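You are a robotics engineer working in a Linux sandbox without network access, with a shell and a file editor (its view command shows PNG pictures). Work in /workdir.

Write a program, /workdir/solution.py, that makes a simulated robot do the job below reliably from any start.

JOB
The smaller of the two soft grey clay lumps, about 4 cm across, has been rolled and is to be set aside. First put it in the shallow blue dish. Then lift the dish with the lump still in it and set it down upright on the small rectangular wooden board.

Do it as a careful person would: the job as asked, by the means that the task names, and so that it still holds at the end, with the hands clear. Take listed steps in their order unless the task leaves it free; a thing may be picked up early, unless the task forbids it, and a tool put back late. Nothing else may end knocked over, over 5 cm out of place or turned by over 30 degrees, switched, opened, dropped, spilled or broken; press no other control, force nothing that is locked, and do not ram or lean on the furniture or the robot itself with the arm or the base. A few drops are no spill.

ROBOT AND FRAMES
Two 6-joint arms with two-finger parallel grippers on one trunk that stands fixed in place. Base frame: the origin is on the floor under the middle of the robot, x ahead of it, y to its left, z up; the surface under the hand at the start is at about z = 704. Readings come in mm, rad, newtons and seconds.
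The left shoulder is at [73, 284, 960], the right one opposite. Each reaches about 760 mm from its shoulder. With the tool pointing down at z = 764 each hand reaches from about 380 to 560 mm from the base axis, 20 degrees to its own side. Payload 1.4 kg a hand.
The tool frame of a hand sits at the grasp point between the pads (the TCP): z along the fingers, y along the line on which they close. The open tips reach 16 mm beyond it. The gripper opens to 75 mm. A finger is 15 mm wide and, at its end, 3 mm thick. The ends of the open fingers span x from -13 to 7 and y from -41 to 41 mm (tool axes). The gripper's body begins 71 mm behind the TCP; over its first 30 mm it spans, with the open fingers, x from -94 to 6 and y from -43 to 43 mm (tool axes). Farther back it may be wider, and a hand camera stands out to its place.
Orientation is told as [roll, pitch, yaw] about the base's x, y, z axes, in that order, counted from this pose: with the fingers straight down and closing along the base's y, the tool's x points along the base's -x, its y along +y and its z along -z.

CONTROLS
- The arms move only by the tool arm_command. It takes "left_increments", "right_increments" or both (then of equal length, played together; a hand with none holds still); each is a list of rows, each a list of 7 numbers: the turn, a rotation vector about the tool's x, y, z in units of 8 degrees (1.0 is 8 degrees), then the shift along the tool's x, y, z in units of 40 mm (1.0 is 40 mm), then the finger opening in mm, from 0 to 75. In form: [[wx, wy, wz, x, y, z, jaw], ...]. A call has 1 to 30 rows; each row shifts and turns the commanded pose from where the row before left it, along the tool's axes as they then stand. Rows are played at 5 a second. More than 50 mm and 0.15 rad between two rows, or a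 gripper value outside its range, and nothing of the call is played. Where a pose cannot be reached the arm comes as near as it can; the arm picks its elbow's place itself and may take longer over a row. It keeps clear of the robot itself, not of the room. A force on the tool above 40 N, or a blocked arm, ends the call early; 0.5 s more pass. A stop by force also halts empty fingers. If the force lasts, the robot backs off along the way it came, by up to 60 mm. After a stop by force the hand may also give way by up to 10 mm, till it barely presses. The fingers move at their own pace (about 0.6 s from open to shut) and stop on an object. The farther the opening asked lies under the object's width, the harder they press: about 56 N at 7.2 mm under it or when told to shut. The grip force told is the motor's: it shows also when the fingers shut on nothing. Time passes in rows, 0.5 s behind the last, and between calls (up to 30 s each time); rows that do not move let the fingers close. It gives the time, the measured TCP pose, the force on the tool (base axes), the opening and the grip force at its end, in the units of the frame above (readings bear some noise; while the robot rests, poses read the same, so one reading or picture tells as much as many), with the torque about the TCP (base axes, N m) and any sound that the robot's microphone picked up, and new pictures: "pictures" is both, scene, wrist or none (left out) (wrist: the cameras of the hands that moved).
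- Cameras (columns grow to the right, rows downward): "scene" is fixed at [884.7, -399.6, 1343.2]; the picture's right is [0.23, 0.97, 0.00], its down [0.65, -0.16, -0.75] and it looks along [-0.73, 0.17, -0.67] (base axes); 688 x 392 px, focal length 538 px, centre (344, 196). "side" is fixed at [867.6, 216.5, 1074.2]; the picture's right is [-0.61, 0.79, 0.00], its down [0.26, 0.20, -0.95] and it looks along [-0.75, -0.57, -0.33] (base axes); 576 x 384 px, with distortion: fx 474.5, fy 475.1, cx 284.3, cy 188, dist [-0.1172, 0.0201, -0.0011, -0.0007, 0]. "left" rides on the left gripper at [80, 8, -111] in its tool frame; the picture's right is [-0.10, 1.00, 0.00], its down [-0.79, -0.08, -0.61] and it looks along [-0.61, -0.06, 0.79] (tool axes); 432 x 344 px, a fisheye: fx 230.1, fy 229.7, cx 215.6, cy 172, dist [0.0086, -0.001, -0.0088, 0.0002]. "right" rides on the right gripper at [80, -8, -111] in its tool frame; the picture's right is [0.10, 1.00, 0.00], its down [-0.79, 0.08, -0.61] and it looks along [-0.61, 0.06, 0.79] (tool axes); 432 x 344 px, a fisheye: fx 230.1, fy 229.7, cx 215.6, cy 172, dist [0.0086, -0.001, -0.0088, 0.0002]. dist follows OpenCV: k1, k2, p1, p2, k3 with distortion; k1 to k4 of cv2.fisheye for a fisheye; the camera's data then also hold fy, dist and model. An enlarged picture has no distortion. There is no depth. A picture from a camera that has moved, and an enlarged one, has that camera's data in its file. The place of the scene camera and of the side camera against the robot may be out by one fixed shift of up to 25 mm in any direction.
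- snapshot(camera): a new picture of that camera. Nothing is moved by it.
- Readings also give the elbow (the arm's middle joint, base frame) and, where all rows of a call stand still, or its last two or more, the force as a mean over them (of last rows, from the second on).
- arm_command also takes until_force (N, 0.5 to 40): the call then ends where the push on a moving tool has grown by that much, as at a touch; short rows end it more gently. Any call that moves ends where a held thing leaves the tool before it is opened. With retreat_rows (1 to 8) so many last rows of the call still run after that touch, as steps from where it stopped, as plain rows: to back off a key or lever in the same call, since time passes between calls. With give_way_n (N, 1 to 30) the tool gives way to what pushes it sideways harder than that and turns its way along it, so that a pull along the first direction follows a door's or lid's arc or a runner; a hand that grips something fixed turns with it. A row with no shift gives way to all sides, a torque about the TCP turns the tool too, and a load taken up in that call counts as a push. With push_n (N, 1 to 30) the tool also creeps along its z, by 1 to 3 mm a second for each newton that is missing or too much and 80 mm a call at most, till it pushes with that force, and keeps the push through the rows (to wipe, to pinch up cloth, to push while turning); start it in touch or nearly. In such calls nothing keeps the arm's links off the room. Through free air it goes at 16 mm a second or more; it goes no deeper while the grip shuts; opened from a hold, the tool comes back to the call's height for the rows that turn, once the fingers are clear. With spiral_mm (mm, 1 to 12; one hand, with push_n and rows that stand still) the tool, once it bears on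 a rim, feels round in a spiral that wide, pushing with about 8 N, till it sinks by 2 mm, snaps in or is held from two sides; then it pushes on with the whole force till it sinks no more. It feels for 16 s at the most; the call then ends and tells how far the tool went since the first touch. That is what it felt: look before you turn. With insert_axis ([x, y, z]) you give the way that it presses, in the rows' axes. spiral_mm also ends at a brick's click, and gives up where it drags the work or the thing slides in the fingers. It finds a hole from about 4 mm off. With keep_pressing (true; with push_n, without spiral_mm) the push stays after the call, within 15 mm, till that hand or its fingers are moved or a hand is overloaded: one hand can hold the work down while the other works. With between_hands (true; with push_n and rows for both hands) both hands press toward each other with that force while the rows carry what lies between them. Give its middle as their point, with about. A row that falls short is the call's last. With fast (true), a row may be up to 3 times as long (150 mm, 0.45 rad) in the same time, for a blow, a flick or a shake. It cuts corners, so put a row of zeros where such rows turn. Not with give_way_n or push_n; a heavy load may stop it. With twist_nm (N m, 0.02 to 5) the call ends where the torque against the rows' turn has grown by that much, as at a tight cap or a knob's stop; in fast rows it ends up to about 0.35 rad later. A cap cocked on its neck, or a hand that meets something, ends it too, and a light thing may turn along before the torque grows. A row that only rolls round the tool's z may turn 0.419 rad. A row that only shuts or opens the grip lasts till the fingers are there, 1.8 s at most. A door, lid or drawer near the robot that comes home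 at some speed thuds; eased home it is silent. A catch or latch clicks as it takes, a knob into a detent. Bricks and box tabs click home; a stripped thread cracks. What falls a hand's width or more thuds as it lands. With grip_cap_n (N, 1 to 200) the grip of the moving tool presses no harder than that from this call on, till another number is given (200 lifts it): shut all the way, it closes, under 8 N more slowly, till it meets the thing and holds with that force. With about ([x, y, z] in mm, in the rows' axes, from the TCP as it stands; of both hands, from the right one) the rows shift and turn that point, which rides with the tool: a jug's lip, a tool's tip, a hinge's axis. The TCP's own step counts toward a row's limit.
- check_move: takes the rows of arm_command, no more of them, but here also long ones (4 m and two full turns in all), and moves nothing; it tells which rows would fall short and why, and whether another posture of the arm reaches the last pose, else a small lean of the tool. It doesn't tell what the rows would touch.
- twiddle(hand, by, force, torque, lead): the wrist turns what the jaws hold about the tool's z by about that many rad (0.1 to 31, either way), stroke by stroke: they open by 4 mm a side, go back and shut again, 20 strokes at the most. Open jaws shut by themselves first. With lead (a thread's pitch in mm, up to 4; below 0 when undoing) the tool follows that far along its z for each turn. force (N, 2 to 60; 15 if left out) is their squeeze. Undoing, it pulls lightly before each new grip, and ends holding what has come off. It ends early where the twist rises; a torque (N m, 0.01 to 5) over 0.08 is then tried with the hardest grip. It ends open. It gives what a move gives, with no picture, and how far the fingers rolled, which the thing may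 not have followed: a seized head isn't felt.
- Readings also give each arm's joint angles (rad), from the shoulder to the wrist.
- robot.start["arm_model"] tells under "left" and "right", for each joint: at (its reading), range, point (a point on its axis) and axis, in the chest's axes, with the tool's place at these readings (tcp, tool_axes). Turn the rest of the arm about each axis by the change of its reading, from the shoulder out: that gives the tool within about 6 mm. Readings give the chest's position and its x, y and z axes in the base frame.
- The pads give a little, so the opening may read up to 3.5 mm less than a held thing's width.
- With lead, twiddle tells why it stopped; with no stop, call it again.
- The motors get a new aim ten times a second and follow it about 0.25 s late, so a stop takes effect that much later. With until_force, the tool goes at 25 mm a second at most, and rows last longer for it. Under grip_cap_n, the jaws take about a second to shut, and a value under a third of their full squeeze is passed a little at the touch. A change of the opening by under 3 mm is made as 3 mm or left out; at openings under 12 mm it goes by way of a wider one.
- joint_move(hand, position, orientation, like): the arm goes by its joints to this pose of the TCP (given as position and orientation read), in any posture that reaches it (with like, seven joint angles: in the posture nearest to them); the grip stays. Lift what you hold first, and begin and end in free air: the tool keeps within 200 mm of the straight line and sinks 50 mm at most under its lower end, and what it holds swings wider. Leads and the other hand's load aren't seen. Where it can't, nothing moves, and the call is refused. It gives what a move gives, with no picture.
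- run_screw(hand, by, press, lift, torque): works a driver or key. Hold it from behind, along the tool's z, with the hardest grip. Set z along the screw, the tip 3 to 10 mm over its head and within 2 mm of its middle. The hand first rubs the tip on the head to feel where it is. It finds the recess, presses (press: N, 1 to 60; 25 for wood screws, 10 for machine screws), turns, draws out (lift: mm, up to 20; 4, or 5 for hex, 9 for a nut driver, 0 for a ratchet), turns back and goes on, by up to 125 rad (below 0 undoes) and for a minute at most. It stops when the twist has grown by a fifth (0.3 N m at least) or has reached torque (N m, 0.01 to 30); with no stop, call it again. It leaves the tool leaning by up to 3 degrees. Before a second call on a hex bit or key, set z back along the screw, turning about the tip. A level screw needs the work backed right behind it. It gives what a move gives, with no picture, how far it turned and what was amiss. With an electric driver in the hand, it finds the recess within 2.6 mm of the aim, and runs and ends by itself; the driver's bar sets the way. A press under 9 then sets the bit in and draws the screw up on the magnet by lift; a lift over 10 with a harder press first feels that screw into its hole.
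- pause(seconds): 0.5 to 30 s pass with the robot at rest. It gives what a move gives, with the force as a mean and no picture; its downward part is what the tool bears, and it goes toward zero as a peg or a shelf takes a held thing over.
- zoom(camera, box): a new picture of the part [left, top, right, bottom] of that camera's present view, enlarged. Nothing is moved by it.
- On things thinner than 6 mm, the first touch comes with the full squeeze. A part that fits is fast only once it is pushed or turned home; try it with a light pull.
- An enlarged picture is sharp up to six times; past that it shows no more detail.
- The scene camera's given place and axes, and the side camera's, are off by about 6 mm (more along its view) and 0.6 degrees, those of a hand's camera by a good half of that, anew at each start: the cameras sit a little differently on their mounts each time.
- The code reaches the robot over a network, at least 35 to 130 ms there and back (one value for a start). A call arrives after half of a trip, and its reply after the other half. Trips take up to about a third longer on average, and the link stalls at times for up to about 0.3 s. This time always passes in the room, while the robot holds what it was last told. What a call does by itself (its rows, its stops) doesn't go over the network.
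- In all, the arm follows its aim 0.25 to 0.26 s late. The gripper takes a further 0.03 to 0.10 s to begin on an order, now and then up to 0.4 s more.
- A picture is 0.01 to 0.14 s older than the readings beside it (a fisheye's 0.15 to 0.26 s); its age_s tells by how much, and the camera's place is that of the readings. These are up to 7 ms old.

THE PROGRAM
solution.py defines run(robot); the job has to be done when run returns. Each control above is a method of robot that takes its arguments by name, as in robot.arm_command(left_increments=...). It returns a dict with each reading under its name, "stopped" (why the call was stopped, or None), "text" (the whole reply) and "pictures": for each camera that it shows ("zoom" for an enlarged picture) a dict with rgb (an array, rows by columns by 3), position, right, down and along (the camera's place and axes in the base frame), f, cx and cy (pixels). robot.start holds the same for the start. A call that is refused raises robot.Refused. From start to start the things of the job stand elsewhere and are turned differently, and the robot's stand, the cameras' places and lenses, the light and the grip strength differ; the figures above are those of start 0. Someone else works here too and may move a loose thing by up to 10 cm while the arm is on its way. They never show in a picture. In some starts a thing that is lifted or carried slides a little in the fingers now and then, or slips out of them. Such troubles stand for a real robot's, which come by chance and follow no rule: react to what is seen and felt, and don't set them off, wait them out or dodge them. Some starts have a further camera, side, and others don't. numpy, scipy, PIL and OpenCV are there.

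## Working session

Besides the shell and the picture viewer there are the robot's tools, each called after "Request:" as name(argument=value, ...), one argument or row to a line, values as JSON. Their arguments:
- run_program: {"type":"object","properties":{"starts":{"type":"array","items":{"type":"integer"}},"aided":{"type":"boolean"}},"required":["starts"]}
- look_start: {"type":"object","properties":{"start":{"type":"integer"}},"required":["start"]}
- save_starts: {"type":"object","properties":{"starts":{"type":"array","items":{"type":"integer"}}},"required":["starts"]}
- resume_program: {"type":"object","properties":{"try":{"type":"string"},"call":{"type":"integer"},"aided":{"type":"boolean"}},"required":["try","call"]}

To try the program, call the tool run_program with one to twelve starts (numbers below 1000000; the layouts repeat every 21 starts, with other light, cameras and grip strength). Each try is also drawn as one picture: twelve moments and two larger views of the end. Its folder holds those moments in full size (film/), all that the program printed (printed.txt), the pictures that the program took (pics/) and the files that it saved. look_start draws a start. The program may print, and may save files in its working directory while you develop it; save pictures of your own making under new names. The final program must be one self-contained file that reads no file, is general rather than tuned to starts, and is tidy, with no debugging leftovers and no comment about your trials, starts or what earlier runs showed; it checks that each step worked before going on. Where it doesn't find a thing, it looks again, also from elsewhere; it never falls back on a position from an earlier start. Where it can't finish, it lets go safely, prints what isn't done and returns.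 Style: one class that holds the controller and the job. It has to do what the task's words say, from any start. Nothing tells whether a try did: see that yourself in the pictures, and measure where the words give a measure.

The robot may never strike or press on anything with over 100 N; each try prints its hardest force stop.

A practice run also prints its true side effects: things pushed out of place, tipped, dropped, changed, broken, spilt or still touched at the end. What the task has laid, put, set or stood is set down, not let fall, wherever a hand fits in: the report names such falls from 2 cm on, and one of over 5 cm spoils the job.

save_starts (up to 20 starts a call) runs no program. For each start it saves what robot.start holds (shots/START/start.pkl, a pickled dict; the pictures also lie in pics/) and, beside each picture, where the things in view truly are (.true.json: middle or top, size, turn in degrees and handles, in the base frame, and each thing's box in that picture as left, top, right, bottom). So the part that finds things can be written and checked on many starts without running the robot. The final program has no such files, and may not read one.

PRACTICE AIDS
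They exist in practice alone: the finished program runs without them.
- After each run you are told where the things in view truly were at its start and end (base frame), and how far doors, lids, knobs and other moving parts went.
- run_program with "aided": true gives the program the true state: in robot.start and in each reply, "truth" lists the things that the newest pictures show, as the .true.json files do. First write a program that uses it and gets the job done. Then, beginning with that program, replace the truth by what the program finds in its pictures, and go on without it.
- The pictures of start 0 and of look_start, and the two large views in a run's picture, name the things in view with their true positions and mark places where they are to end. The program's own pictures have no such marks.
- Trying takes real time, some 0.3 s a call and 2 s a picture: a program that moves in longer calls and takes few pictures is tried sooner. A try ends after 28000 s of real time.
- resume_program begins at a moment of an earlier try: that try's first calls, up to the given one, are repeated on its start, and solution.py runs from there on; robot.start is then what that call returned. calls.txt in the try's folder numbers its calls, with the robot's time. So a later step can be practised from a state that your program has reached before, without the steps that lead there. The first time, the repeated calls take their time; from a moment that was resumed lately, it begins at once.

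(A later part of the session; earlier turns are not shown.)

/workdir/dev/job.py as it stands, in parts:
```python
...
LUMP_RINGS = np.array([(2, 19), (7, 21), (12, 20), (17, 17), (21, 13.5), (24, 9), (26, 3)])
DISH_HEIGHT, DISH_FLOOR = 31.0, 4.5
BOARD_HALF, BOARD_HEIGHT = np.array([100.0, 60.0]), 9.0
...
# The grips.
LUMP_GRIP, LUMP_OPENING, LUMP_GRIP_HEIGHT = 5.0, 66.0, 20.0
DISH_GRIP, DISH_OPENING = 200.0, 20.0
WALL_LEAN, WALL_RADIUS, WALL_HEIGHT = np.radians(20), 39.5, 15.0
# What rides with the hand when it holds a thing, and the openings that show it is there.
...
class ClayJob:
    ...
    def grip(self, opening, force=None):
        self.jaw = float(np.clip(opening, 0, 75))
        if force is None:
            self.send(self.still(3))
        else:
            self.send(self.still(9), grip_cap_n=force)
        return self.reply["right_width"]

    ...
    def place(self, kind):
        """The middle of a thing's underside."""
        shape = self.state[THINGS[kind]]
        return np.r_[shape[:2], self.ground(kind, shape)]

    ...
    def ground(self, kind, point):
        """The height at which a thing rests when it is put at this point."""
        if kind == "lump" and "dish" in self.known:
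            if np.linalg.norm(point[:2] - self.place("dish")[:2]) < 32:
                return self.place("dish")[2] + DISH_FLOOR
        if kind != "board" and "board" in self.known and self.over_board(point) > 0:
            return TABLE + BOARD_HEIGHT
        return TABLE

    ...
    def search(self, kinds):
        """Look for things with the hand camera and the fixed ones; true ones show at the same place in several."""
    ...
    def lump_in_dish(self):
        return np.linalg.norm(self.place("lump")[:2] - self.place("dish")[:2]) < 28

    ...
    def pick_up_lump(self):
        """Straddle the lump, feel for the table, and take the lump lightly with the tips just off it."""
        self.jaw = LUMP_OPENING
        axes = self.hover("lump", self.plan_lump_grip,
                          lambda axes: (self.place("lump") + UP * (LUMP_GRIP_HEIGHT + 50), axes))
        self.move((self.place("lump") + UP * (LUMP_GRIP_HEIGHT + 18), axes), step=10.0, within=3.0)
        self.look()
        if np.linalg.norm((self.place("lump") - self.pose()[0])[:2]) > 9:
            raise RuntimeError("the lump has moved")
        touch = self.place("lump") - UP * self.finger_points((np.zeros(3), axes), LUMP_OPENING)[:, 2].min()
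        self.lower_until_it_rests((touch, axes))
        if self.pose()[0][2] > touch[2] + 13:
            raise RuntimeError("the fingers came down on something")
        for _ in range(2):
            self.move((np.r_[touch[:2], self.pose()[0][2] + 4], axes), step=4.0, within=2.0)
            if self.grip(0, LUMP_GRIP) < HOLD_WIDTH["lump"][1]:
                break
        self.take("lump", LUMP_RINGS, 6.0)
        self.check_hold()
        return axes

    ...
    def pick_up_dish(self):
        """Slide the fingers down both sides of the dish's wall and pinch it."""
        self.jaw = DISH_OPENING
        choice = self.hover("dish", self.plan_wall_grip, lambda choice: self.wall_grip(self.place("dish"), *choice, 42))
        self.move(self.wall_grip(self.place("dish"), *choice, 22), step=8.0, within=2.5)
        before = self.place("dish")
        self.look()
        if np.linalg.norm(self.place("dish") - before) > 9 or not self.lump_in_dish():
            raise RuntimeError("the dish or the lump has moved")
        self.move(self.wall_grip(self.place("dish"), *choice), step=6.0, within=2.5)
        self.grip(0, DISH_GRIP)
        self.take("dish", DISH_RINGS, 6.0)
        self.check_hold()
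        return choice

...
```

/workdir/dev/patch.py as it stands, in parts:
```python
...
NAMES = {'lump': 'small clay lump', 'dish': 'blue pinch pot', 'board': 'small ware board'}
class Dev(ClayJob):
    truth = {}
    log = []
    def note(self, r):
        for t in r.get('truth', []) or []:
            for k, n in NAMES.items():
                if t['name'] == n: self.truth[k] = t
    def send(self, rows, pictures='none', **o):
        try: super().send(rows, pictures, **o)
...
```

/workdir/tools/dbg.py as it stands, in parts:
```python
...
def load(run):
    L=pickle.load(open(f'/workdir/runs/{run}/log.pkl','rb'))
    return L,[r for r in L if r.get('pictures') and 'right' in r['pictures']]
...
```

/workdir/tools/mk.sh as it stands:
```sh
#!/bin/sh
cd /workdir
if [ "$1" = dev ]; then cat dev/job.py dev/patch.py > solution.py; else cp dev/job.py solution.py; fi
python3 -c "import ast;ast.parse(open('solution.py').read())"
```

View /workdir/view/a.png

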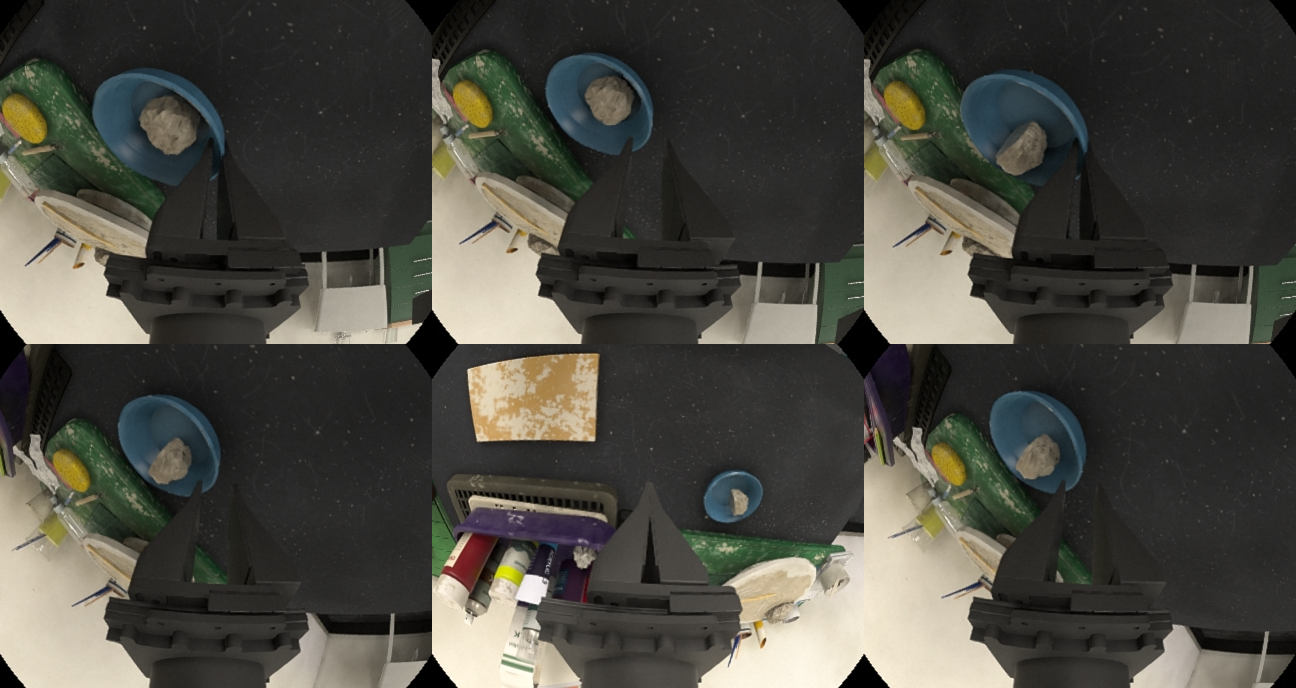

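```bash
cd /workdir && python3 - <<'E'
s=open('dev/job.py').read()
def rep(a,b,n=1):
    global s
    assert s.count(a)==n,(s.count(a),a)
    s=s.replace(a,b)
rep("np.radians(20), 39.5, 15.0","np.radians(17), 40.0, 16.0")
rep("""self.place("dish")[:2]) < 32:""","""self.place("dish")[:2]) < IN_DISH:""")
rep("""self.place("dish")[:2]) < 28""","""self.place("dish")[:2]) < IN_DISH""")
rep("DISH_HEIGHT, DISH_FLOOR = 31.0, 4.5","DISH_HEIGHT, DISH_FLOOR, IN_DISH = 31.0, 4.5, 42.0")
rep("""        self.grip(0, DISH_GRIP)
""","""        self.grip(0, LIGHT_GRIP)
        self.grip(0, FULL_GRIP)
""")
rep("LUMP_GRIP, LUMP_OPENING, LUMP_GRIP_HEIGHT = 5.0, 66.0, 20.0\nDISH_GRIP, DISH_OPENING = 200.0, 20.0\n","LIGHT_GRIP, FULL_GRIP = 5.0, 200.0\nLUMP_OPENING, LUMP_GRIP_HEIGHT, DISH_OPENING = 66.0, 20.0, 20.0\n")
rep("self.grip(0, LUMP_GRIP)","self.grip(0, LIGHT_GRIP)")
open('dev/job.py','w').write(s)
p=open('dev/patch.py').read()
p=p.replace("class Dev(ClayJob):","""import builtins
DEVLOG = open('dev.txt', 'w')
def print(*a):
    builtins.print(*a, file=DEVLOG, flush=True)
    if not str(a[0]).startswith(' '): builtins.print(*a)
class Dev(ClayJob):""")
open('dev/patch.py','w').write(p)
E
cat > tools/summ.py <<'E'
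import sys,glob,re,os
# compact summary of dev runs: summ.py PREFIX [v]
for d in sorted(glob.glob(f'/workdir/runs/{sys.argv[1]}*')):
    L=open(d+'/dev.txt').read().splitlines()
    out=[];tilts=[]
    for i,l in enumerate(L):
        if not l.startswith(' '): out.append('\n    !'+l[:110]+'\n    ' if not l.startswith('Done') else 'DONE')
        elif 'choose' in l:
            w=l.split(); out.append(f"{w[1]}({w[2]}{'' if w[2]==w[4] else '/'+w[4]})"+re.sub(r'\.\d*| ',' ',' '.join(w[5:])).replace('  ',' ').replace('  ',' '))
        elif 'REST' in l:
            m=re.search(r'expected \[(.*?)\].*Fz \[(.*)\]',l); F=[float(x) for x in m.group(2).split(',')]
            out.append(f"rest{float(m.group(1).split()[2]):+.0f}/F{max(F):.0f}")
        elif 'GRIP' in l:
            m=re.search(r'GRIP (\d+) cap (\S+) -> ([\d.]+) N ([\d.]+)',l)
            t=L[i+1] if i+1<len(L) else ''
            try:
                T=eval(t.split('true',1)[1]); lu,di,bo=T['lump'][0],T['dish'][0],T['board'][0]
                x=f" l-d({lu[0]-di[0]:.0f},{lu[1]-di[1]:.0f},{lu[2]-di[2]:.0f}) t{T['dish'][1]}" if abs(lu[0]-di[0])<45 and abs(lu[1]-di[1])<45 else ''
                if m.group(2)=='None' and di[2]>724: x+=f" d-b({di[0]-bo[0]:.0f},{di[1]-bo[1]:.0f})"
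            except Exception as e: x=''
            out.append((f"G{m.group(3)}/{m.group(4)}N" if m.group(2)!='None' else 'open')+x+';')
        m=re.search(r'dish true \[.*?, ([\d.]+)\] tilt (\d+)',l)
        if m and float(m.group(1))>726: tilts.append((int(m.group(2)),float(m.group(1))))
    clock=[l.split()[0] for l in L if 'LOOK' in l][-1]
    print('==',os.path.basename(d),clock+'s',' '.join(out), 'carry tilt',max([t for t,z in tilts],default=None),'z',min([z for t,z in tilts],default=None))
E
tools/mk.sh dev
```

```text
(no output)
```

Request:
run_program(
  starts=[5,18,2,1,3,7,8,9],
  aided=true,
)

```text
start 5: the program ran to its end; ended at 105 s after 86 calls; force stops 0; side effects: none; picture: runs/009_start5/film.png
truly, at the start (base frame, mm): small clay lump middle [265.0, -131.0, 714.0]; blue pinch pot middle [277.0, -56.0, 720.0], turned -4.0 degrees; small ware board middle [325.0, -368.0, 708.0], turned -90.0 degrees; crimson paint cap middle [540.0, -443.0, 894.0], turned -90.0 degrees; crimson paint bottle middle [540.0, -443.0, 821.0], turned -90.0 degrees; neon yellow paint cap middle [572.0, -367.0, 854.0], turned -90.0 degrees; fixative spray button middle [612.0, -444.0, 902.0], slid to -0.0 (shut 0.0, open 3.0); blue paint tube middle [540.0, -306.0, 813.0], turned -98.0 degrees; neon yellow paint bottle middle [572.0, -367.0, 800.0], turned -90.0 degrees; brown jar lid middle [484.0, -643.0, 772.0], turned -90.0 degrees; fixative spray middle [612.0, -444.0, 814.0], turned -98.0 degrees; blue tube's cap middle [540.0, -306.0, 752.0], turned -98.0 degrees; brown slip jar middle [484.0, -643.0, 740.0], turned -90.0 degrees; white tissue ball middle [545.0, -242.0, 770.0], turned -90.0 degrees; dark purple paint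 cap middle [635.0, -280.0, 845.0], turned -90.0 degrees; purple paint caddy middle [614.0, -311.0, 768.0], turned -90.0 degrees
truly, at the end (base frame, mm): small clay lump middle [321.0, -363.0, 729.0]; blue pinch pot middle [318.0, -365.0, 729.0], turned -20.0 degrees; small ware board middle [325.0, -368.0, 708.0], turned -90.0 degrees; crimson paint cap middle [540.0, -443.0, 894.0], turned -90.0 degrees; crimson paint bottle middle [540.0, -443.0, 821.0], turned -90.0 degrees; blue paint tube middle [540.0, -306.0, 813.0], turned -98.0 degrees; neon yellow paint cap middle [572.0, -367.0, 854.0], turned -90.0 degrees; blue tube's cap middle [540.0, -306.0, 752.0], turned -98.0 degrees; neon yellow paint bottle middle [572.0, -367.0, 800.0], turned -90.0 degrees; white tissue ball middle [545.0, -242.0, 770.0], turned -90.0 degrees; fixative spray button middle [612.0, -444.0, 902.0], slid to -0.0 (shut 0.0, open 3.0); fixative spray middle [612.0, -444.0, 814.0], turned -98.0 degrees; brown jar lid middle [484.0, -643.0, 772.0], turned -90.0 degrees; dry clay scrap middle [610.0, 391.0, 777.0], turned 135.0 degrees; purple paint caddy middle [614.0, -311.0, 768.0], turned -90.0 degrees; dry clay scrap middle [610.0, 373.0, 773.0], turned -155.0 degrees
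truly, parts that move: fixative spray button slides from 0 (shut) to 3 (open) mm: -0 at the start, -0 to -0 on the way, -0 at the end
Done: the dish stands on the board with the lump in it.

start 18: the program ran to its end; ended at 98 s after 87 calls; force stops 0; side effects: none; picture: runs/009_start18/film.png
truly, at the start (base frame, mm): small clay lump middle [265.0, -181.0, 714.0]; blue pinch pot middle [340.0, -133.0, 720.0], turned 39.0 degrees; small ware board middle [325.0, -484.0, 708.0], turned -90.0 degrees; crimson paint cap middle [540.0, -493.0, 894.0], turned -90.0 degrees; crimson paint bottle middle [540.0, -493.0, 821.0], turned -90.0 degrees; neon yellow paint cap middle [572.0, -417.0, 854.0], turned -90.0 degrees; blue paint tube middle [540.0, -356.0, 813.0], turned -98.0 degrees; neon yellow paint bottle middle [572.0, -417.0, 800.0], turned -90.0 degrees; blue tube's cap middle [540.0, -356.0, 752.0], turned -98.0 degrees; fixative spray button middle [612.0, -494.0, 902.0], slid to -0.0 (shut 0.0, open 3.0); white tissue ball middle [545.0, -292.0, 770.0], turned -90.0 degrees; fixative spray middle [612.0, -494.0, 814.0], turned -98.0 degrees; dark purple paint cap middle [635.0, -330.0, 845.0], turned -90.0 degrees; brown jar lid middle [484.0, -693.0, 772.0], turned -90.0 degrees; purple paint caddy middle [614.0, -361.0, 768.0], turned -90.0 degrees; cream slotted lid middle [608.0, -403.0, 732.0], turned -95.0 degrees
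truly, at the end (base frame, mm): small clay lump middle [326.0, -488.0, 729.0]; blue pinch pot middle [324.0, -489.0, 729.0], turned -32.0 degrees; small ware board middle [325.0, -484.0, 708.0], turned -90.0 degrees; crimson paint cap middle [540.0, -493.0, 894.0], turned -90.0 degrees; crimson paint bottle middle [540.0, -493.0, 821.0], turned -90.0 degrees; neon yellow paint cap middle [572.0, -417.0, 854.0], turned -90.0 degrees; blue paint tube middle [540.0, -356.0, 813.0], turned -98.0 degrees; brown jar lid middle [484.0, -693.0, 772.0], turned -90.0 degrees; neon yellow paint bottle middle [572.0, -417.0, 800.0], turned -90.0 degrees; blue tube's cap middle [540.0, -356.0, 752.0], turned -98.0 degrees; fixative spray button middle [612.0, -494.0, 902.0], slid to -0.0 (shut 0.0, open 3.0); brown slip jar middle [484.0, -693.0, 740.0], turned -90.0 degrees; fixative spray middle [612.0, -494.0, 814.0], turned -98.0 degrees; white tissue ball middle [545.0, -292.0, 770.0], turned -90.0 degrees; dry clay scrap middle [610.0, 341.0, 777.0], turned 135.0 degrees; cream slotted lid middle [608.0, -403.0, 732.0], turned -95.0 degrees
truly, parts that move: fixative spray button slides from 0 (shut) to 3 (open) mm: -0 at the start, -0 to -0 on the way, -0 at the end
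Done: the dish stands on the board with the lump in it.

start 2: the program ran to its end; ended at 105 s after 86 calls; force stops 0; side effects: none; picture: runs/009_start2/film.png
truly, at the start (base frame, mm): small clay lump middle [315.0, -181.0, 714.0]; blue pinch pot middle [497.0, -61.0, 720.0], turned 122.0 degrees; small ware board middle [375.0, -384.0, 708.0], turned -90.0 degrees; blue paint tube middle [590.0, -356.0, 813.0], turned -98.0 degrees; crimson paint cap middle [590.0, -493.0, 894.0], turned -90.0 degrees; neon yellow paint cap middle [622.0, -417.0, 854.0], turned -90.0 degrees; white tissue ball middle [595.0, -292.0, 770.0], turned -90.0 degrees; blue tube's cap middle [590.0, -356.0, 752.0], turned -98.0 degrees; crimson paint bottle middle [590.0, -493.0, 821.0], turned -90.0 degrees; neon yellow paint bottle middle [622.0, -417.0, 800.0], turned -90.0 degrees; dark purple paint cap middle [685.0, -330.0, 845.0], turned -90.0 degrees; black pastel box middle [648.0, -263.0, 770.0], turned -78.0 degrees; fixative spray button middle [662.0, -494.0, 902.0], slid to -0.0 (shut 0.0, open 3.0); purple paint caddy middle [664.0, -361.0, 768.0], turned -90.0 degrees; dark purple paint bottle middle [685.0, -330.0, 794.0], turned -90.0 degrees; fixative spray middle [662.0, -494.0, 814.0], turned -98.0 degrees
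truly, at the end (base frame, mm): small clay lump middle [369.0, -387.0, 729.0]; blue pinch pot middle [376.0, -386.0, 729.0], turned 105.0 degrees; small ware board middle [375.0, -384.0, 708.0], turned -90.0 degrees; blue paint tube middle [590.0, -356.0, 813.0], turned -98.0 degrees; crimson paint cap middle [590.0, -493.0, 894.0], turned -90.0 degrees; crimson paint bottle middle [590.0, -493.0, 821.0], turned -90.0 degrees; neon yellow paint cap middle [622.0, -417.0, 854.0], turned -90.0 degrees; blue tube's cap middle [590.0, -356.0, 752.0], turned -98.0 degrees; white tissue ball middle [595.0, -292.0, 770.0], turned -90.0 degrees; neon yellow paint bottle middle [622.0, -417.0, 800.0], turned -90.0 degrees; fixative spray button middle [662.0, -494.0, 902.0], slid to -0.0 (shut 0.0, open 3.0); purple paint caddy middle [664.0, -361.0, 768.0], turned -90.0 degrees; fixative spray middle [662.0, -494.0, 814.0], turned -98.0 degrees; dark purple paint cap middle [685.0, -330.0, 845.0], turned -90.0 degrees; black pastel box middle [648.0, -263.0, 770.0], turned -78.0 degrees; cream slotted lid middle [658.0, -403.0, 732.0], turned -95.0 degrees
truly, parts that move: fixative spray button slides from 0 (shut) to 3 (open) mm: -0 at the start, -0 to -0 on the way, -0 at the end; turntable plate turns from 0 (shut) to 360 (open) degrees: -0 at the start, -0 to -0 on the way, -0 at the end
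Done: the dish stands on the board with the lump in it.

start 1: the program ran to its end; ended at 103 s after 80 calls; force stops 0; side effects: none; picture: runs/009_start1/film.png
truly, at the start (base frame, mm): small clay lump middle [315.0, -81.0, 714.0]; blue pinch pot middle [475.0, -53.0, 720.0], turned 75.0 degrees; small ware board middle [375.0, -415.0, 708.0], turned -90.0 degrees; crimson paint cap middle [590.0, -393.0, 894.0], turned -90.0 degrees; crimson paint bottle middle [590.0, -393.0, 821.0], turned -90.0 degrees; neon yellow paint cap middle [622.0, -317.0, 854.0], turned -90.0 degrees; blue paint tube middle [590.0, -256.0, 813.0], turned -98.0 degrees; neon yellow paint bottle middle [622.0, -317.0, 800.0], turned -90.0 degrees; fixative spray button middle [662.0, -394.0, 902.0], slid to -0.0 (shut 0.0, open 3.0); blue tube's cap middle [590.0, -256.0, 752.0], turned -98.0 degrees; white tissue ball middle [595.0, -192.0, 770.0], turned -90.0 degrees; fixative spray middle [662.0, -394.0, 814.0], turned -98.0 degrees; brown jar lid middle [534.0, -593.0, 772.0], turned -90.0 degrees; dark purple paint cap middle [685.0, -230.0, 845.0], turned -90.0 degrees; purple paint caddy middle [664.0, -261.0, 768.0], turned -90.0 degrees; brown slip jar middle [534.0, -593.0, 740.0], turned -90.0 degrees
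truly, at the end (base frame, mm): small clay lump middle [372.0, -420.0, 729.0]; blue pinch pot middle [372.0, -420.0, 729.0], turned 29.0 degrees; small ware board middle [375.0, -415.0, 708.0], turned -90.0 degrees; crimson paint cap middle [590.0, -393.0, 894.0], turned -90.0 degrees; crimson paint bottle middle [590.0, -393.0, 821.0], turned -90.0 degrees; brown jar lid middle [534.0, -593.0, 772.0], turned -90.0 degrees; neon yellow paint cap middle [622.0, -317.0, 854.0], turned -90.0 degrees; brown slip jar middle [534.0, -593.0, 740.0], turned -90.0 degrees; blue paint tube middle [590.0, -256.0, 813.0], turned -98.0 degrees; neon yellow paint bottle middle [622.0, -317.0, 800.0], turned -90.0 degrees; fixative spray button middle [662.0, -394.0, 902.0], slid to -0.0 (shut 0.0, open 3.0); blue tube's cap middle [590.0, -256.0, 752.0], turned -98.0 degrees; fixative spray middle [662.0, -394.0, 814.0], turned -98.0 degrees; white eraser middle [345.0, -728.0, 710.0], turned 5.0 degrees; white tissue ball middle [595.0, -192.0, 770.0], turned -90.0 degrees; purple pastel block middle [405.0, -730.0, 713.0], turned -10.0 degrees
truly, parts that move: fixative spray button slides from 0 (shut) to 3 (open) mm: -0 at the start, -0 to -0 on the way, -0 at the end
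Done: the dish stands on the board with the lump in it.

start 3: the program ran to its end; ended at 100 s after 81 calls; force stops 0; side effects: none; picture: runs/009_start3/film.png
truly, at the start (base frame, mm): small clay lump middle [315.0, -81.0, 714.0]; blue pinch pot middle [409.0, -110.0, 720.0], turned 23.0 degrees; small ware board middle [375.0, -410.0, 708.0], turned -90.0 degrees; crimson paint cap middle [590.0, -393.0, 894.0], turned -90.0 degrees; crimson paint bottle middle [590.0, -393.0, 821.0], turned -90.0 degrees; brown jar lid middle [534.0, -593.0, 772.0], turned -90.0 degrees; neon yellow paint cap middle [622.0, -317.0, 854.0], turned -90.0 degrees; brown slip jar middle [534.0, -593.0, 740.0], turned -90.0 degrees; fixative spray button middle [662.0, -394.0, 902.0], slid to -0.0 (shut 0.0, open 3.0); blue paint tube middle [590.0, -256.0, 813.0], turned -98.0 degrees; neon yellow paint bottle middle [622.0, -317.0, 800.0], turned -90.0 degrees; fixative spray middle [662.0, -394.0, 814.0], turned -98.0 degrees; blue tube's cap middle [590.0, -256.0, 752.0], turned -98.0 degrees; white eraser middle [345.0, -728.0, 710.0], turned 5.0 degrees; purple pastel block middle [405.0, -730.0, 713.0], turned -10.0 degrees; white tissue ball middle [595.0, -192.0, 770.0], turned -90.0 degrees
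truly, at the end (base frame, mm): small clay lump middle [376.0, -416.0, 729.0]; blue pinch pot middle [378.0, -413.0, 729.0], turned -11.0 degrees; small ware board middle [375.0, -410.0, 708.0], turned -90.0 degrees; crimson paint cap middle [590.0, -393.0, 894.0], turned -90.0 degrees; crimson paint bottle middle [590.0, -393.0, 821.0], turned -90.0 degrees; brown jar lid middle [534.0, -593.0, 772.0], turned -90.0 degrees; neon yellow paint cap middle [622.0, -317.0, 854.0], turned -90.0 degrees; blue paint tube middle [590.0, -256.0, 813.0], turned -98.0 degrees; brown slip jar middle [534.0, -593.0, 740.0], turned -90.0 degrees; neon yellow paint bottle middle [622.0, -317.0, 800.0], turned -90.0 degrees; fixative spray button middle [662.0, -394.0, 902.0], slid to -0.0 (shut 0.0, open 3.0); blue tube's cap middle [590.0, -256.0, 752.0], turned -98.0 degrees; fixative spray middle [662.0, -394.0, 814.0], turned -98.0 degrees; white tissue ball middle [595.0, -192.0, 770.0], turned -90.0 degrees; white eraser middle [345.0, -728.0, 710.0], turned 5.0 degrees; cream slotted lid middle [658.0, -303.0, 732.0], turned -95.0 degrees
truly, parts that move: fixative spray button slides from 0 (shut) to 3 (open) mm: -0 at the start, -0 to -0 on the way, -0 at the end
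Done: the dish stands on the board with the lump in it.

start 7: the program ran to its end; ended at 111 s after 84 calls; force stops 0; side effects: none; picture: runs/009_start7/film.png
truly, at the start (base frame, mm): small clay lump middle [265.0, -131.0, 714.0]; blue pinch pot middle [430.0, 9.0, 720.0], turned 29.0 degrees; small ware board middle [325.0, -351.0, 708.0], turned -90.0 degrees; blue paint tube middle [540.0, -306.0, 813.0], turned -98.0 degrees; white tissue ball middle [545.0, -242.0, 770.0], turned -90.0 degrees; neon yellow paint cap middle [572.0, -367.0, 854.0], turned -90.0 degrees; crimson paint cap middle [540.0, -443.0, 894.0], turned -90.0 degrees; blue tube's cap middle [540.0, -306.0, 752.0], turned -98.0 degrees; neon yellow paint bottle middle [572.0, -367.0, 800.0], turned -90.0 degrees; crimson paint bottle middle [540.0, -443.0, 821.0], turned -90.0 degrees; black pastel box middle [598.0, -213.0, 770.0], turned -78.0 degrees; dark purple paint cap middle [635.0, -280.0, 845.0], turned -90.0 degrees; lime pencil middle [615.0, -160.0, 803.0], turned 0.0 degrees; glue cap middle [648.0, -218.0, 825.0], turned -90.0 degrees; fixative spray button middle [612.0, -444.0, 902.0], slid to -0.0 (shut 0.0, open 3.0); dark purple paint bottle middle [635.0, -280.0, 794.0], turned -90.0 degrees
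truly, at the end (base frame, mm): small clay lump middle [324.0, -358.0, 729.0]; blue pinch pot middle [321.0, -354.0, 729.0], turned -47.0 degrees; small ware board middle [325.0, -351.0, 708.0], turned -90.0 degrees; crimson paint cap middle [540.0, -443.0, 894.0], turned -90.0 degrees; blue paint tube middle [540.0, -306.0, 813.0], turned -98.0 degrees; crimson paint bottle middle [540.0, -443.0, 821.0], turned -90.0 degrees; neon yellow paint cap middle [572.0, -367.0, 854.0], turned -90.0 degrees; blue tube's cap middle [540.0, -306.0, 752.0], turned -98.0 degrees; neon yellow paint bottle middle [572.0, -367.0, 800.0], turned -90.0 degrees; white tissue ball middle [545.0, -242.0, 770.0], turned -90.0 degrees; fixative spray button middle [612.0, -444.0, 902.0], slid to -0.0 (shut 0.0, open 3.0); fixative spray middle [612.0, -444.0, 814.0], turned -98.0 degrees; purple paint caddy middle [614.0, -311.0, 768.0], turned -90.0 degrees; dry clay scrap middle [610.0, 391.0, 777.0], turned 135.0 degrees; dark purple paint cap middle [635.0, -280.0, 845.0], turned -90.0 degrees; dry clay scrap middle [610.0, 373.0, 773.0], turned -155.0 degrees
truly, parts that move: fixative spray button slides from 0 (shut) to 3 (open) mm: -0 at the start, -0 to -0 on the way, -0 at the end; turntable plate turns from 0 (shut) to 360 (open) degrees: -0 at the start, -0 to -0 on the way, -0 at the end
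Done: the dish stands on the board with the lump in it.

start 8: the program ran to its end; ended at 108 s after 85 calls; force stops 0; side effects: none; picture: runs/009_start8/film.png
truly, at the start (base frame, mm): small clay lump middle [315.0, -131.0, 714.0]; blue pinch pot middle [440.0, 18.0, 720.0], turned 161.0 degrees; small ware board middle [375.0, -334.0, 708.0], turned -90.0 degrees; blue paint tube middle [590.0, -306.0, 813.0], turned -98.0 degrees; crimson paint cap middle [590.0, -443.0, 894.0], turned -90.0 degrees; neon yellow paint cap middle [622.0, -367.0, 854.0], turned -90.0 degrees; white tissue ball middle [595.0, -242.0, 770.0], turned -90.0 degrees; blue tube's cap middle [590.0, -306.0, 752.0], turned -98.0 degrees; crimson paint bottle middle [590.0, -443.0, 821.0], turned -90.0 degrees; neon yellow paint bottle middle [622.0, -367.0, 800.0], turned -90.0 degrees; dark purple paint cap middle [685.0, -280.0, 845.0], turned -90.0 degrees; black pastel box middle [648.0, -213.0, 770.0], turned -78.0 degrees; lime pencil middle [665.0, -160.0, 803.0], turned 0.0 degrees; fixative spray button middle [662.0, -444.0, 902.0], slid to -0.0 (shut 0.0, open 3.0); glue cap middle [698.0, -218.0, 825.0], turned -90.0 degrees; purple paint caddy middle [664.0, -311.0, 768.0], turned -90.0 degrees
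truly, at the end (base frame, mm): small clay lump middle [376.0, -342.0, 729.0]; blue pinch pot middle [379.0, -338.0, 729.0], turned 130.0 degrees; small ware board middle [375.0, -334.0, 708.0], turned -90.0 degrees; blue paint tube middle [590.0, -306.0, 813.0], turned -98.0 degrees; crimson paint cap middle [590.0, -443.0, 894.0], turned -90.0 degrees; crimson paint bottle middle [590.0, -443.0, 821.0], turned -90.0 degrees; neon yellow paint cap middle [622.0, -367.0, 854.0], turned -90.0 degrees; blue tube's cap middle [590.0, -306.0, 752.0], turned -98.0 degrees; white tissue ball middle [595.0, -242.0, 770.0], turned -90.0 degrees; neon yellow paint bottle middle [622.0, -367.0, 800.0], turned -90.0 degrees; fixative spray button middle [662.0, -444.0, 902.0], slid to -0.0 (shut 0.0, open 3.0); purple paint caddy middle [664.0, -311.0, 768.0], turned -90.0 degrees; fixative spray middle [662.0, -444.0, 814.0], turned -98.0 degrees; dark purple paint cap middle [685.0, -280.0, 845.0], turned -90.0 degrees; black pastel box middle [648.0, -213.0, 770.0], turned -78.0 degrees; cream slotted lid middle [658.0, -353.0, 732.0], turned -95.0 degrees
truly, parts that move: fixative spray button slides from 0 (shut) to 3 (open) mm: -0 at the start, -0 to -0 on the way, -0 at the end; turntable plate turns from 0 (shut) to 360 (open) degrees: -0 at the start, -0 to -0 on the way, -0 at the end
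Done: the dish stands on the board with the lump in it.

start 9: the program ran to its end; ended at 105 s after 83 calls; force stops 0; side effects: none; picture: runs/009_start9/film.png
truly, at the start (base frame, mm): small clay lump middle [265.0, -181.0, 714.0]; blue pinch pot middle [444.0, -86.0, 720.0], turned 152.0 degrees; small ware board middle [325.0, -413.0, 708.0], turned -90.0 degrees; crimson paint cap middle [540.0, -493.0, 894.0], turned -90.0 degrees; neon yellow paint cap middle [572.0, -417.0, 854.0], turned -90.0 degrees; blue paint tube middle [540.0, -356.0, 813.0], turned -98.0 degrees; crimson paint bottle middle [540.0, -493.0, 821.0], turned -90.0 degrees; fixative spray button middle [612.0, -494.0, 902.0], slid to -0.0 (shut 0.0, open 3.0); neon yellow paint bottle middle [572.0, -417.0, 800.0], turned -90.0 degrees; blue tube's cap middle [540.0, -356.0, 752.0], turned -98.0 degrees; white tissue ball middle [545.0, -292.0, 770.0], turned -90.0 degrees; dark purple paint cap middle [635.0, -330.0, 845.0], turned -90.0 degrees; fixative spray middle [612.0, -494.0, 814.0], turned -98.0 degrees; black pastel box middle [598.0, -263.0, 770.0], turned -78.0 degrees; purple paint caddy middle [614.0, -361.0, 768.0], turned -90.0 degrees; dark purple paint bottle middle [635.0, -330.0, 794.0], turned -90.0 degrees
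truly, at the end (base frame, mm): small clay lump middle [323.0, -413.0, 729.0]; blue pinch pot middle [325.0, -414.0, 729.0], turned 79.0 degrees; small ware board middle [325.0, -413.0, 708.0], turned -90.0 degrees; crimson paint cap middle [540.0, -493.0, 894.0], turned -90.0 degrees; blue paint tube middle [540.0, -356.0, 813.0], turned -98.0 degrees; crimson paint bottle middle [540.0, -493.0, 821.0], turned -90.0 degrees; neon yellow paint cap middle [572.0, -417.0, 854.0], turned -90.0 degrees; blue tube's cap middle [540.0, -356.0, 752.0], turned -98.0 degrees; neon yellow paint bottle middle [572.0, -417.0, 800.0], turned -90.0 degrees; white tissue ball middle [545.0, -292.0, 770.0], turned -90.0 degrees; fixative spray button middle [612.0, -494.0, 902.0], slid to -0.0 (shut 0.0, open 3.0); fixative spray middle [612.0, -494.0, 814.0], turned -98.0 degrees; purple paint caddy middle [614.0, -361.0, 768.0], turned -90.0 degrees; cream slotted lid middle [608.0, -403.0, 732.0], turned -95.0 degrees; dark purple paint cap middle [635.0, -330.0, 845.0], turned -90.0 degrees; brown jar lid middle [484.0, -693.0, 772.0], turned -90.0 degrees
truly, parts that move: fixative spray button slides from 0 (shut) to 3 (open) mm: -0 at the start, -0 to -0 on the way, -0 at the end; turntable plate turns from 0 (shut) to 360 (open) degrees: -0 at the start, -0 to -0 on the way, -0 at the end
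Done: the dish stands on the board with the lump in it.
```

```bash
cd /workdir && cp dev/job.py dev/job_v2.py; python3 tools/summ.py 009
```

```text
== 009_start1 103.1s lump(0.02)[ 40 0 -15 ] rest+0/F8 G36.7/3.6N; dish(0.07)[ 30 0 -15 ] rest-1/F3 open l-d(1,-1,0) t0; dish(0.13)[60 -1 15 ] G5.8/7.9N l-d(1,0,0) t1; G5.0/50.3N l-d(0,0,0) t2; board(0.05)24 rest+2/F14 open l-d(0,0,0) t0 d-b(-3,-5); DONE carry tilt 2 z 754.0
== 009_start18 98.1s lump(0.52)[ 50 0 -15 ] rest+1/F14 G37.2/3.2N; dish(0.07)[ 31 -0 -15 ] rest-3/F4 open l-d(0,2,0) t0; dish(0.22)[30 -1 15 ] G5.5/6.9N l-d(0,2,0) t0; G5.5/7.2N l-d(0,3,0) t0; board(0.18)-35 rest+2/F6 open l-d(2,1,0) t0 d-b(-1,-5); DONE carry tilt 1 z 751.0
== 009_start2 104.8s lump(0.06)[ 46 0 -15 ] rest+6/F17 G35.0/3.8N; dish(0.08)[ 28 0 -15 ] rest-4/F3 open l-d(-6,-3,0) t0; dish(0.2)[28 -1 15 ] G7.5/8.8N l-d(-6,-3,0) t1; G7.5/8.4N l-d(-6,-3,0) t2; board(0.18)15 rest+2/F9 open l-d(-7,-1,0) t0 d-b(1,-2); DONE carry tilt 3 z 752.0
== 009_start3 99.6s lump(0.56)[ -0 0 -15 ] rest-1/F11 G33.5/3.7N; dish(0.09)[ 27 0 -15 ] rest-3/F4 open l-d(0,-3,0) t0; dish(0.13)[57 -1 15 ] G3.8/9.1N l-d(0,-3,1) t1; G3.0/53.5N l-d(0,-3,1) t1; board(0.05)25 rest+2/F12 open l-d(-2,-3,0) t0 d-b(3,-3); DONE carry tilt 1 z 751.0
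== 009_start5 105.0s lump(0.75)[ 80 0 -28 ] rest-3/F21 G35.6/3.5N; dish(0.15)[ 79 0 -28 ] rest-4/F8 open l-d(1,3,0) t0; dish(0.47)[49 1 30 ] G4.2/9.2N l-d(1,3,0) t0; G3.3/58.4N l-d(1,3,0) t0; board(0.18)17 rest+5/F6 open l-d(3,2,0) t0 d-b(-7,3); DONE carry tilt 2 z 752.0
== 009_start7 111.3s lump(0.07)[ 60 -0 -15 ] rest-3/F14 G36.1/3.4N; dish(0.02)[ 39 0 -15 ] rest-2/F3 open l-d(4,2,0) t0; dish(0.2)[24 -1 15 ] G5.3/7.2N l-d(5,1,0) t4; G4.6/58.0N l-d(4,1,0) t4; board(0.15)-42 rest-0/F3 open l-d(3,-4,0) t0 d-b(-4,-3); DONE carry tilt 4 z 756.0
== 009_start8 107.6s lump(0.06)[ 33 0 -15 ] rest+0/F9 G36.9/3.4N; dish(0.02)[ 39 0 -15 ] rest-2/F3 open l-d(0,-5,0) t0; dish(0.08)[54 -1 15 ] G4.0/9.0N l-d(-1,-5,0) t0; G3.4/55.5N l-d(-1,-5,0) t0; board(0.06)23 rest-0/F12 open l-d(-3,-4,0) t0 d-b(4,-4); DONE carry tilt 1 z 755.0
== 009_start9 104.7s lump(0.3)[ 50 0 -15 ] rest+2/F16 G37.2/3.3N; dish(0.08)[ 29 0 -15 ] rest-4/F5 open l-d(-2,-1,0) t0; dish(0.19)[29 -1 15 ] G6.2/48.4N l-d(-2,-1,0) t0; G6.2/48.5N l-d(-2,-1,0) t0; board(0.18)-38 rest+11/F8 open l-d(-2,1,0) t0 d-b(0,-1); DONE carry tilt 4 z 741.0
```

```bash
cd /workdir && python3 - <<'E'
import pickle
for run in ('009_start18','009_start2','009_start9','009_start7'):
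    L=pickle.load(open(f'runs/{run}/log.pkl','rb'))
    print(run,[(r['clock'],r['right_width'],r['right_gripper_force']) for r in L if 58<r['clock']<92 and r['right_width']<15][:14])
E
awk '$1>62 && $1<100' runs/009_start9/dev.txt | cut -c1-230 | grep -v "^ *true"
```

```text
009_start18 [(63.3, 5.5, 6.9), (65.7, 5.5, 7.2), (68.2, 5.5, 6.6), (68.9, 5.5, 6.3), (71.7, 5.5, 6.9), (72.5, 5.5, 7.1), (75.3, 5.5, 6.9), (76.1, 5.5, 6.0), (79.0, 5.5, 6.6), (79.8, 5.5, 7.4), (81.5, 5.5, 7.5), (82.3, 5.5, 6.7), (83.7, 5.5, 6.5), (85.5, 5.5, 6.9)]
009_start2 [(71.5, 7.5, 8.8), (73.9, 7.5, 8.4), (75.9, 7.5, 8.9), (77.0, 7.5, 9.0), (77.8, 7.5, 8.7), (80.8, 7.5, 8.6), (81.5, 7.5, 8.7), (84.1, 7.5, 8.6), (84.9, 7.5, 9.2), (87.6, 7.5, 8.9), (88.3, 7.5, 9.0), (89.8, 7.5, 9.2), (90.5, 7.5, 8.9), (91.4, 7.5, 9.0)]
009_start9 [(69.5, 6.2, 48.4), (72.0, 6.2, 48.5), (74.4, 4.7, 55.2), (75.6, 4.7, 54.7), (76.4, 4.7, 55.1), (79.1, 4.7, 54.9), (79.9, 4.7, 55.2), (82.8, 4.7, 55.2), (83.6, 4.7, 55.0), (86.5, 4.7, 54.8), (87.2, 4.7, 54.7), (88.5, 4.7, 55.3), (89.3, 4.7, 55.2), (90.2, 4.7, 54.9)]
009_start7 [(59.5, 0.8, 0.1), (60.3, 0.8, 0.0), (74.3, 5.3, 7.2), (76.8, 4.6, 58.0), (79.6, 4.6, 58.3), (80.8, 4.6, 58.1), (81.6, 4.6, 58.1), (84.5, 4.6, 57.5), (85.3, 4.6, 58.0), (88.1, 4.6, 57.5), (88.9, 4.6, 58.1), (91.8, 4.6, 57.5)]
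  62.4 LOOK tcpE [-1.9 -5.3 -1.7] rotE [-2.  -0.1 -1.9] dish(0.78) [440.1 -87.1 704. ] e[-3.9 -1.1] lump(1.00) [438.9 -87.2 708.5] e[-3.1 -0.2]
  63.9 move [411.6 -44.7 755.8] err [-1.5 -0.2 -0.6] [-0.6  0.5 -0. ] n 1 F [-1.1, 0.1, 2.2] w 20.1
  64.7 LOOK tcpE [-2.6 -4.4 -1.9] rotE [-2.1 -0.1 -1.9] dish(0.49) [440.  -87.1 704. ] e[-4.  -1.1] lump(0.68) [439.  -87.2 708.5] e[-3.  -0.2]
  66.3 move [414.7 -50.2 734.8] err [1.1 1.1 1.4] [ 0.3  0.1 -0.2] n 1 F [-2.2, -1.1, 2.6] w 20.1
  69.5 GRIP 0 cap 5.0 -> 6.2 N 48.4 at [415.1 -49.8 734. ]
  72.0 GRIP 0 cap 200.0 -> 6.2 N 48.5 at [415.1 -49.7 734. ]
  75.6 move [414.7 -50.2 769.8] err [-0.2  0.6  0.6] [ 0.1  0.4 -0. ] n 2 F [-0.4, -0.2, -2.8] w 4.7
  76.4 LOOK tcpE [-2.6 -4.4 -1.9] rotE [-2.1 -0.  -1.9] [dish true [441.0, -89.0, 744.0] tilt 3] [lump true [439.0, -90.0, 744.0] tilt None]
  79.1 move [ 393.1 -147.2  769.8] err [0.  3.5 2.7] [ 0.9 -0.5 -0.2] n 1 F [2.6, 2.8, -2.4] w 4.7
  79.9 LOOK tcpE [-1.4 -3.7 -2.1] rotE [-2.   0.1 -2. ] board(0.23) [ 324.2 -412.5  704. ] e[-0.8  0.5] [dish true [403.0, -187.0, 747.0] tilt 4] [lump true [401.0, -187.0, 747.0] tilt None]
  82.8 move [ 372.7 -250.1  769.8] err [1.9 1.  1. ] [ 0.3 -0.2  0.2] n 1 F [2.6, 2.4, -1.9] w 4.7
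  83.6 LOOK tcpE [-2.8 -0.9 -0.5] rotE [-1.4  0.  -1.6] board(0.48) [ 323.7 -412.5  704. ] e[-1.3  0.5] [dish true [367.0, -291.0, 746.0] tilt 3] [lump true [365.0, -290.0, 746.0] tilt None]
  86.5 move [ 351.1 -359.   769.8] err [1.7 0.5 0.2] [ 0.2 -0.1 -0.4] n 1 F [2.3, 0.4, -1.2] w 4.7
  87.2 LOOK tcpE [-1.7  3.1  2. ] rotE [-1.1  0.4 -2. ] board(0.49) [ 322.9 -412.3  704. ] e[-2.1  0.7] [dish true [331.0, -394.0, 744.0] tilt 3] [lump true [329.0, -393.0, 744.0] tilt None]
  88.5 move [ 347.  -374.7  769.8] err [-4.   0.3 -1.6] [0.4 0.6 0.1] n 1 F [2.9, 1.2, -2.1] w 4.7
  89.3 LOOK tcpE [-1.7  3.3  2.6] rotE [-1.   0.5 -2. ] board(0.40) [ 322.7 -412.3  704. ] e[-2.3  0.7] [dish true [318.0, -413.0, 741.0] tilt 2] [lump true [316.0, -411.0, 741.0] tilt None]
  90.2 LOOK tcpE [-1.8  3.2  2.8] rotE [-1.   0.4 -2. ] board(0.39) [ 322.7 -412.3  704. ] e[-2.3  0.7] [dish true [318.0, -413.0, 741.0] tilt 2] [lump true [316.0, -411.0, 741.0] tilt None]
  91.5 move [ 347.  -374.7  753.8] err [1.4 0.2 4.5] [ 0.2 -0.6 -0. ] n 1 F [-2.9, 0.4, 0.5] w 4.7
  95.8 REST off expected [ 2.5 -0.6 11.3] z [755.5 752.9 752.  751.7 752.3] Fz [0.5, 2.7, 5.7, 8.1, 0.9]
  97.7 GRIP 21 cap None -> 20.5 N 0.1 at [ 349.8 -375.   755.2]
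```

```bash
cd /workdir && grep -h REST runs/009*/dev.txt | sed 's/REST off expected//' | cut -c1-170
```

```text
  23.1  [ 0.1 -0.1  0.5] z [732.6 729.5 724.4 722.6 722.3 722.7] Fz [1.8, 2.0, 2.1, 5.3, 7.8, 3.9]
  44.1  [ 1.8  1.7 -1.4] z [744.2 737.9 732.5 731.4 730.4 730.7] Fz [1.3, 1.1, 1.1, 1.9, 2.6, 1.5]
  94.0  [-0.1 -0.4  1.6] z [751.3 746.7 743.7 743.2 742.6 743. ] Fz [1.2, 0.6, 4.4, 7.9, 13.8, 4.5]
  19.6  [ 0.1 -0.2  0.8] z [727.2 723.7 719.6 718.3 718.3 718.3] Fz [2.0, 1.4, 2.4, 6.7, 14.3, 4.6]
  40.8  [ 2.4  0.9 -2.9] z [739.2 734.9 730.5 728.1 727.4 726.  726.3] Fz [1.8, 1.8, 2.1, 1.6, 2.6, 4.4, 0.3]
  91.0  [ 1.6 -1.2  2.3] z [750.9 746.1 743.1 742.9 742.1 742.2] Fz [0.9, 0.5, 1.6, 2.6, 5.9, -0.3]
  20.3  [-1.2 -0.8  5.8] z [728.7 725.7 725.1 724.6 725.5] Fz [1.9, 4.6, 11.8, 17.1, 6.6]
  45.6  [ 1.8  1.7 -4.5] z [754.6 749.4 743.9 740.2 737.8 737.4 737.9] Fz [1.3, 0.3, 2.7, 1.3, 1.9, 2.8, 2.9]
  98.0  [ 2.8 -0.3  2.3] z [751.7 747.3 744.7 744.2 743.7 744.9] Fz [0.7, 0.7, 3.6, 7.1, 9.3, -0.1]
  24.0  [-0.7 -0.5 -1.1] z [732.4 728.1 724.8 721.6 721.3 720.8 721.3] Fz [0.8, 1.2, 1.2, 3.2, 6.8, 11.1, 4.8]
  44.6  [ 2.8  0.6 -3. ] z [741.9 738.2 733.4 731.  729.3 728.2 728.4] Fz [2.5, 1.7, 0.0, 1.2, 3.8, 2.9, 1.2]
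  91.7  [ 0.4 -0.9  2.4] z [753.3 750.3 744.9 744.2 743.8 744.2] Fz [1.0, 1.1, 1.4, 7.8, 11.7, 6.0]
  28.6  [-0.9 -0.9 -2.6] z [740.7 737.4 732.5 728.7 727.7 726.9 727.7] Fz [1.5, 2.0, 1.4, 2.5, 13.3, 21.2, 11.3]
  51.4  [ 1.7  2.6 -3.9] z [747.7 744.5 740.5 736.9 735.  733.8 734.7] Fz [3.6, 1.7, 1.4, 2.3, 4.9, 7.8, -0.8]
  97.9  [0.4 0.5 4.8] z [756.9 753.3 751.2 750.7 751.2] Fz [0.3, 0.3, 3.2, 6.4, 1.5]
  24.1  [ 0.4  0.4 -3.1] z [732.4 729.2 725.7 720.8 720.6 720.3 720.8] Fz [2.7, 2.4, 2.0, 3.5, 9.2, 14.0, 5.0]
  52.0  [ 1.7  1.2 -1.9] z [743.8 738.2 735.2 730.9 730.2 729.2 729.4] Fz [1.8, 1.2, 0.9, 1.1, 2.4, 3.3, 0.8]
  103.6  [-0.  -0.4 -0.1] z [754.2 751.1 746.4 744.  743.7 744.2] Fz [1.6, 0.1, 0.8, 1.9, 3.1, -0.1]
  22.0  [0.3 0.9 0.5] z [733.5 728.7 725.  723.6 723.2 723.7] Fz [1.3, 1.8, 1.6, 5.5, 8.6, 4.3]
  46.5  [ 0.3  0.3 -2.5] z [747.9 744.4 741.  735.3 734.7 734.2 734.6] Fz [0.1, 1.5, 1.6, 1.6, 2.9, 3.4, 2.5]
  100.2  [-0.2 -0.8 -0.2] z [756.5 751.  747.3 746.5 746.1 746.8] Fz [1.2, 1.6, 2.0, 8.5, 12.1, 1.7]
  22.1  [2.2 1.5 1.8] z [729.  724.7 722.2 721.7 721.4 722. ] Fz [2.2, 2.2, 2.9, 10.6, 16.3, 1.3]
  47.4  [ 1.2  0.3 -4.2] z [747.8 744.  738.1 736.2 732.1 731.6 730.4 730.8] Fz [-0.2, 1.7, 1.4, 0.8, 2.5, 2.4, 4.6, 2.5]
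  95.8  [ 2.5 -0.6 11.3] z [755.5 752.9 752.  751.7 752.3] Fz [0.5, 2.7, 5.7, 8.1, 0.9]
```

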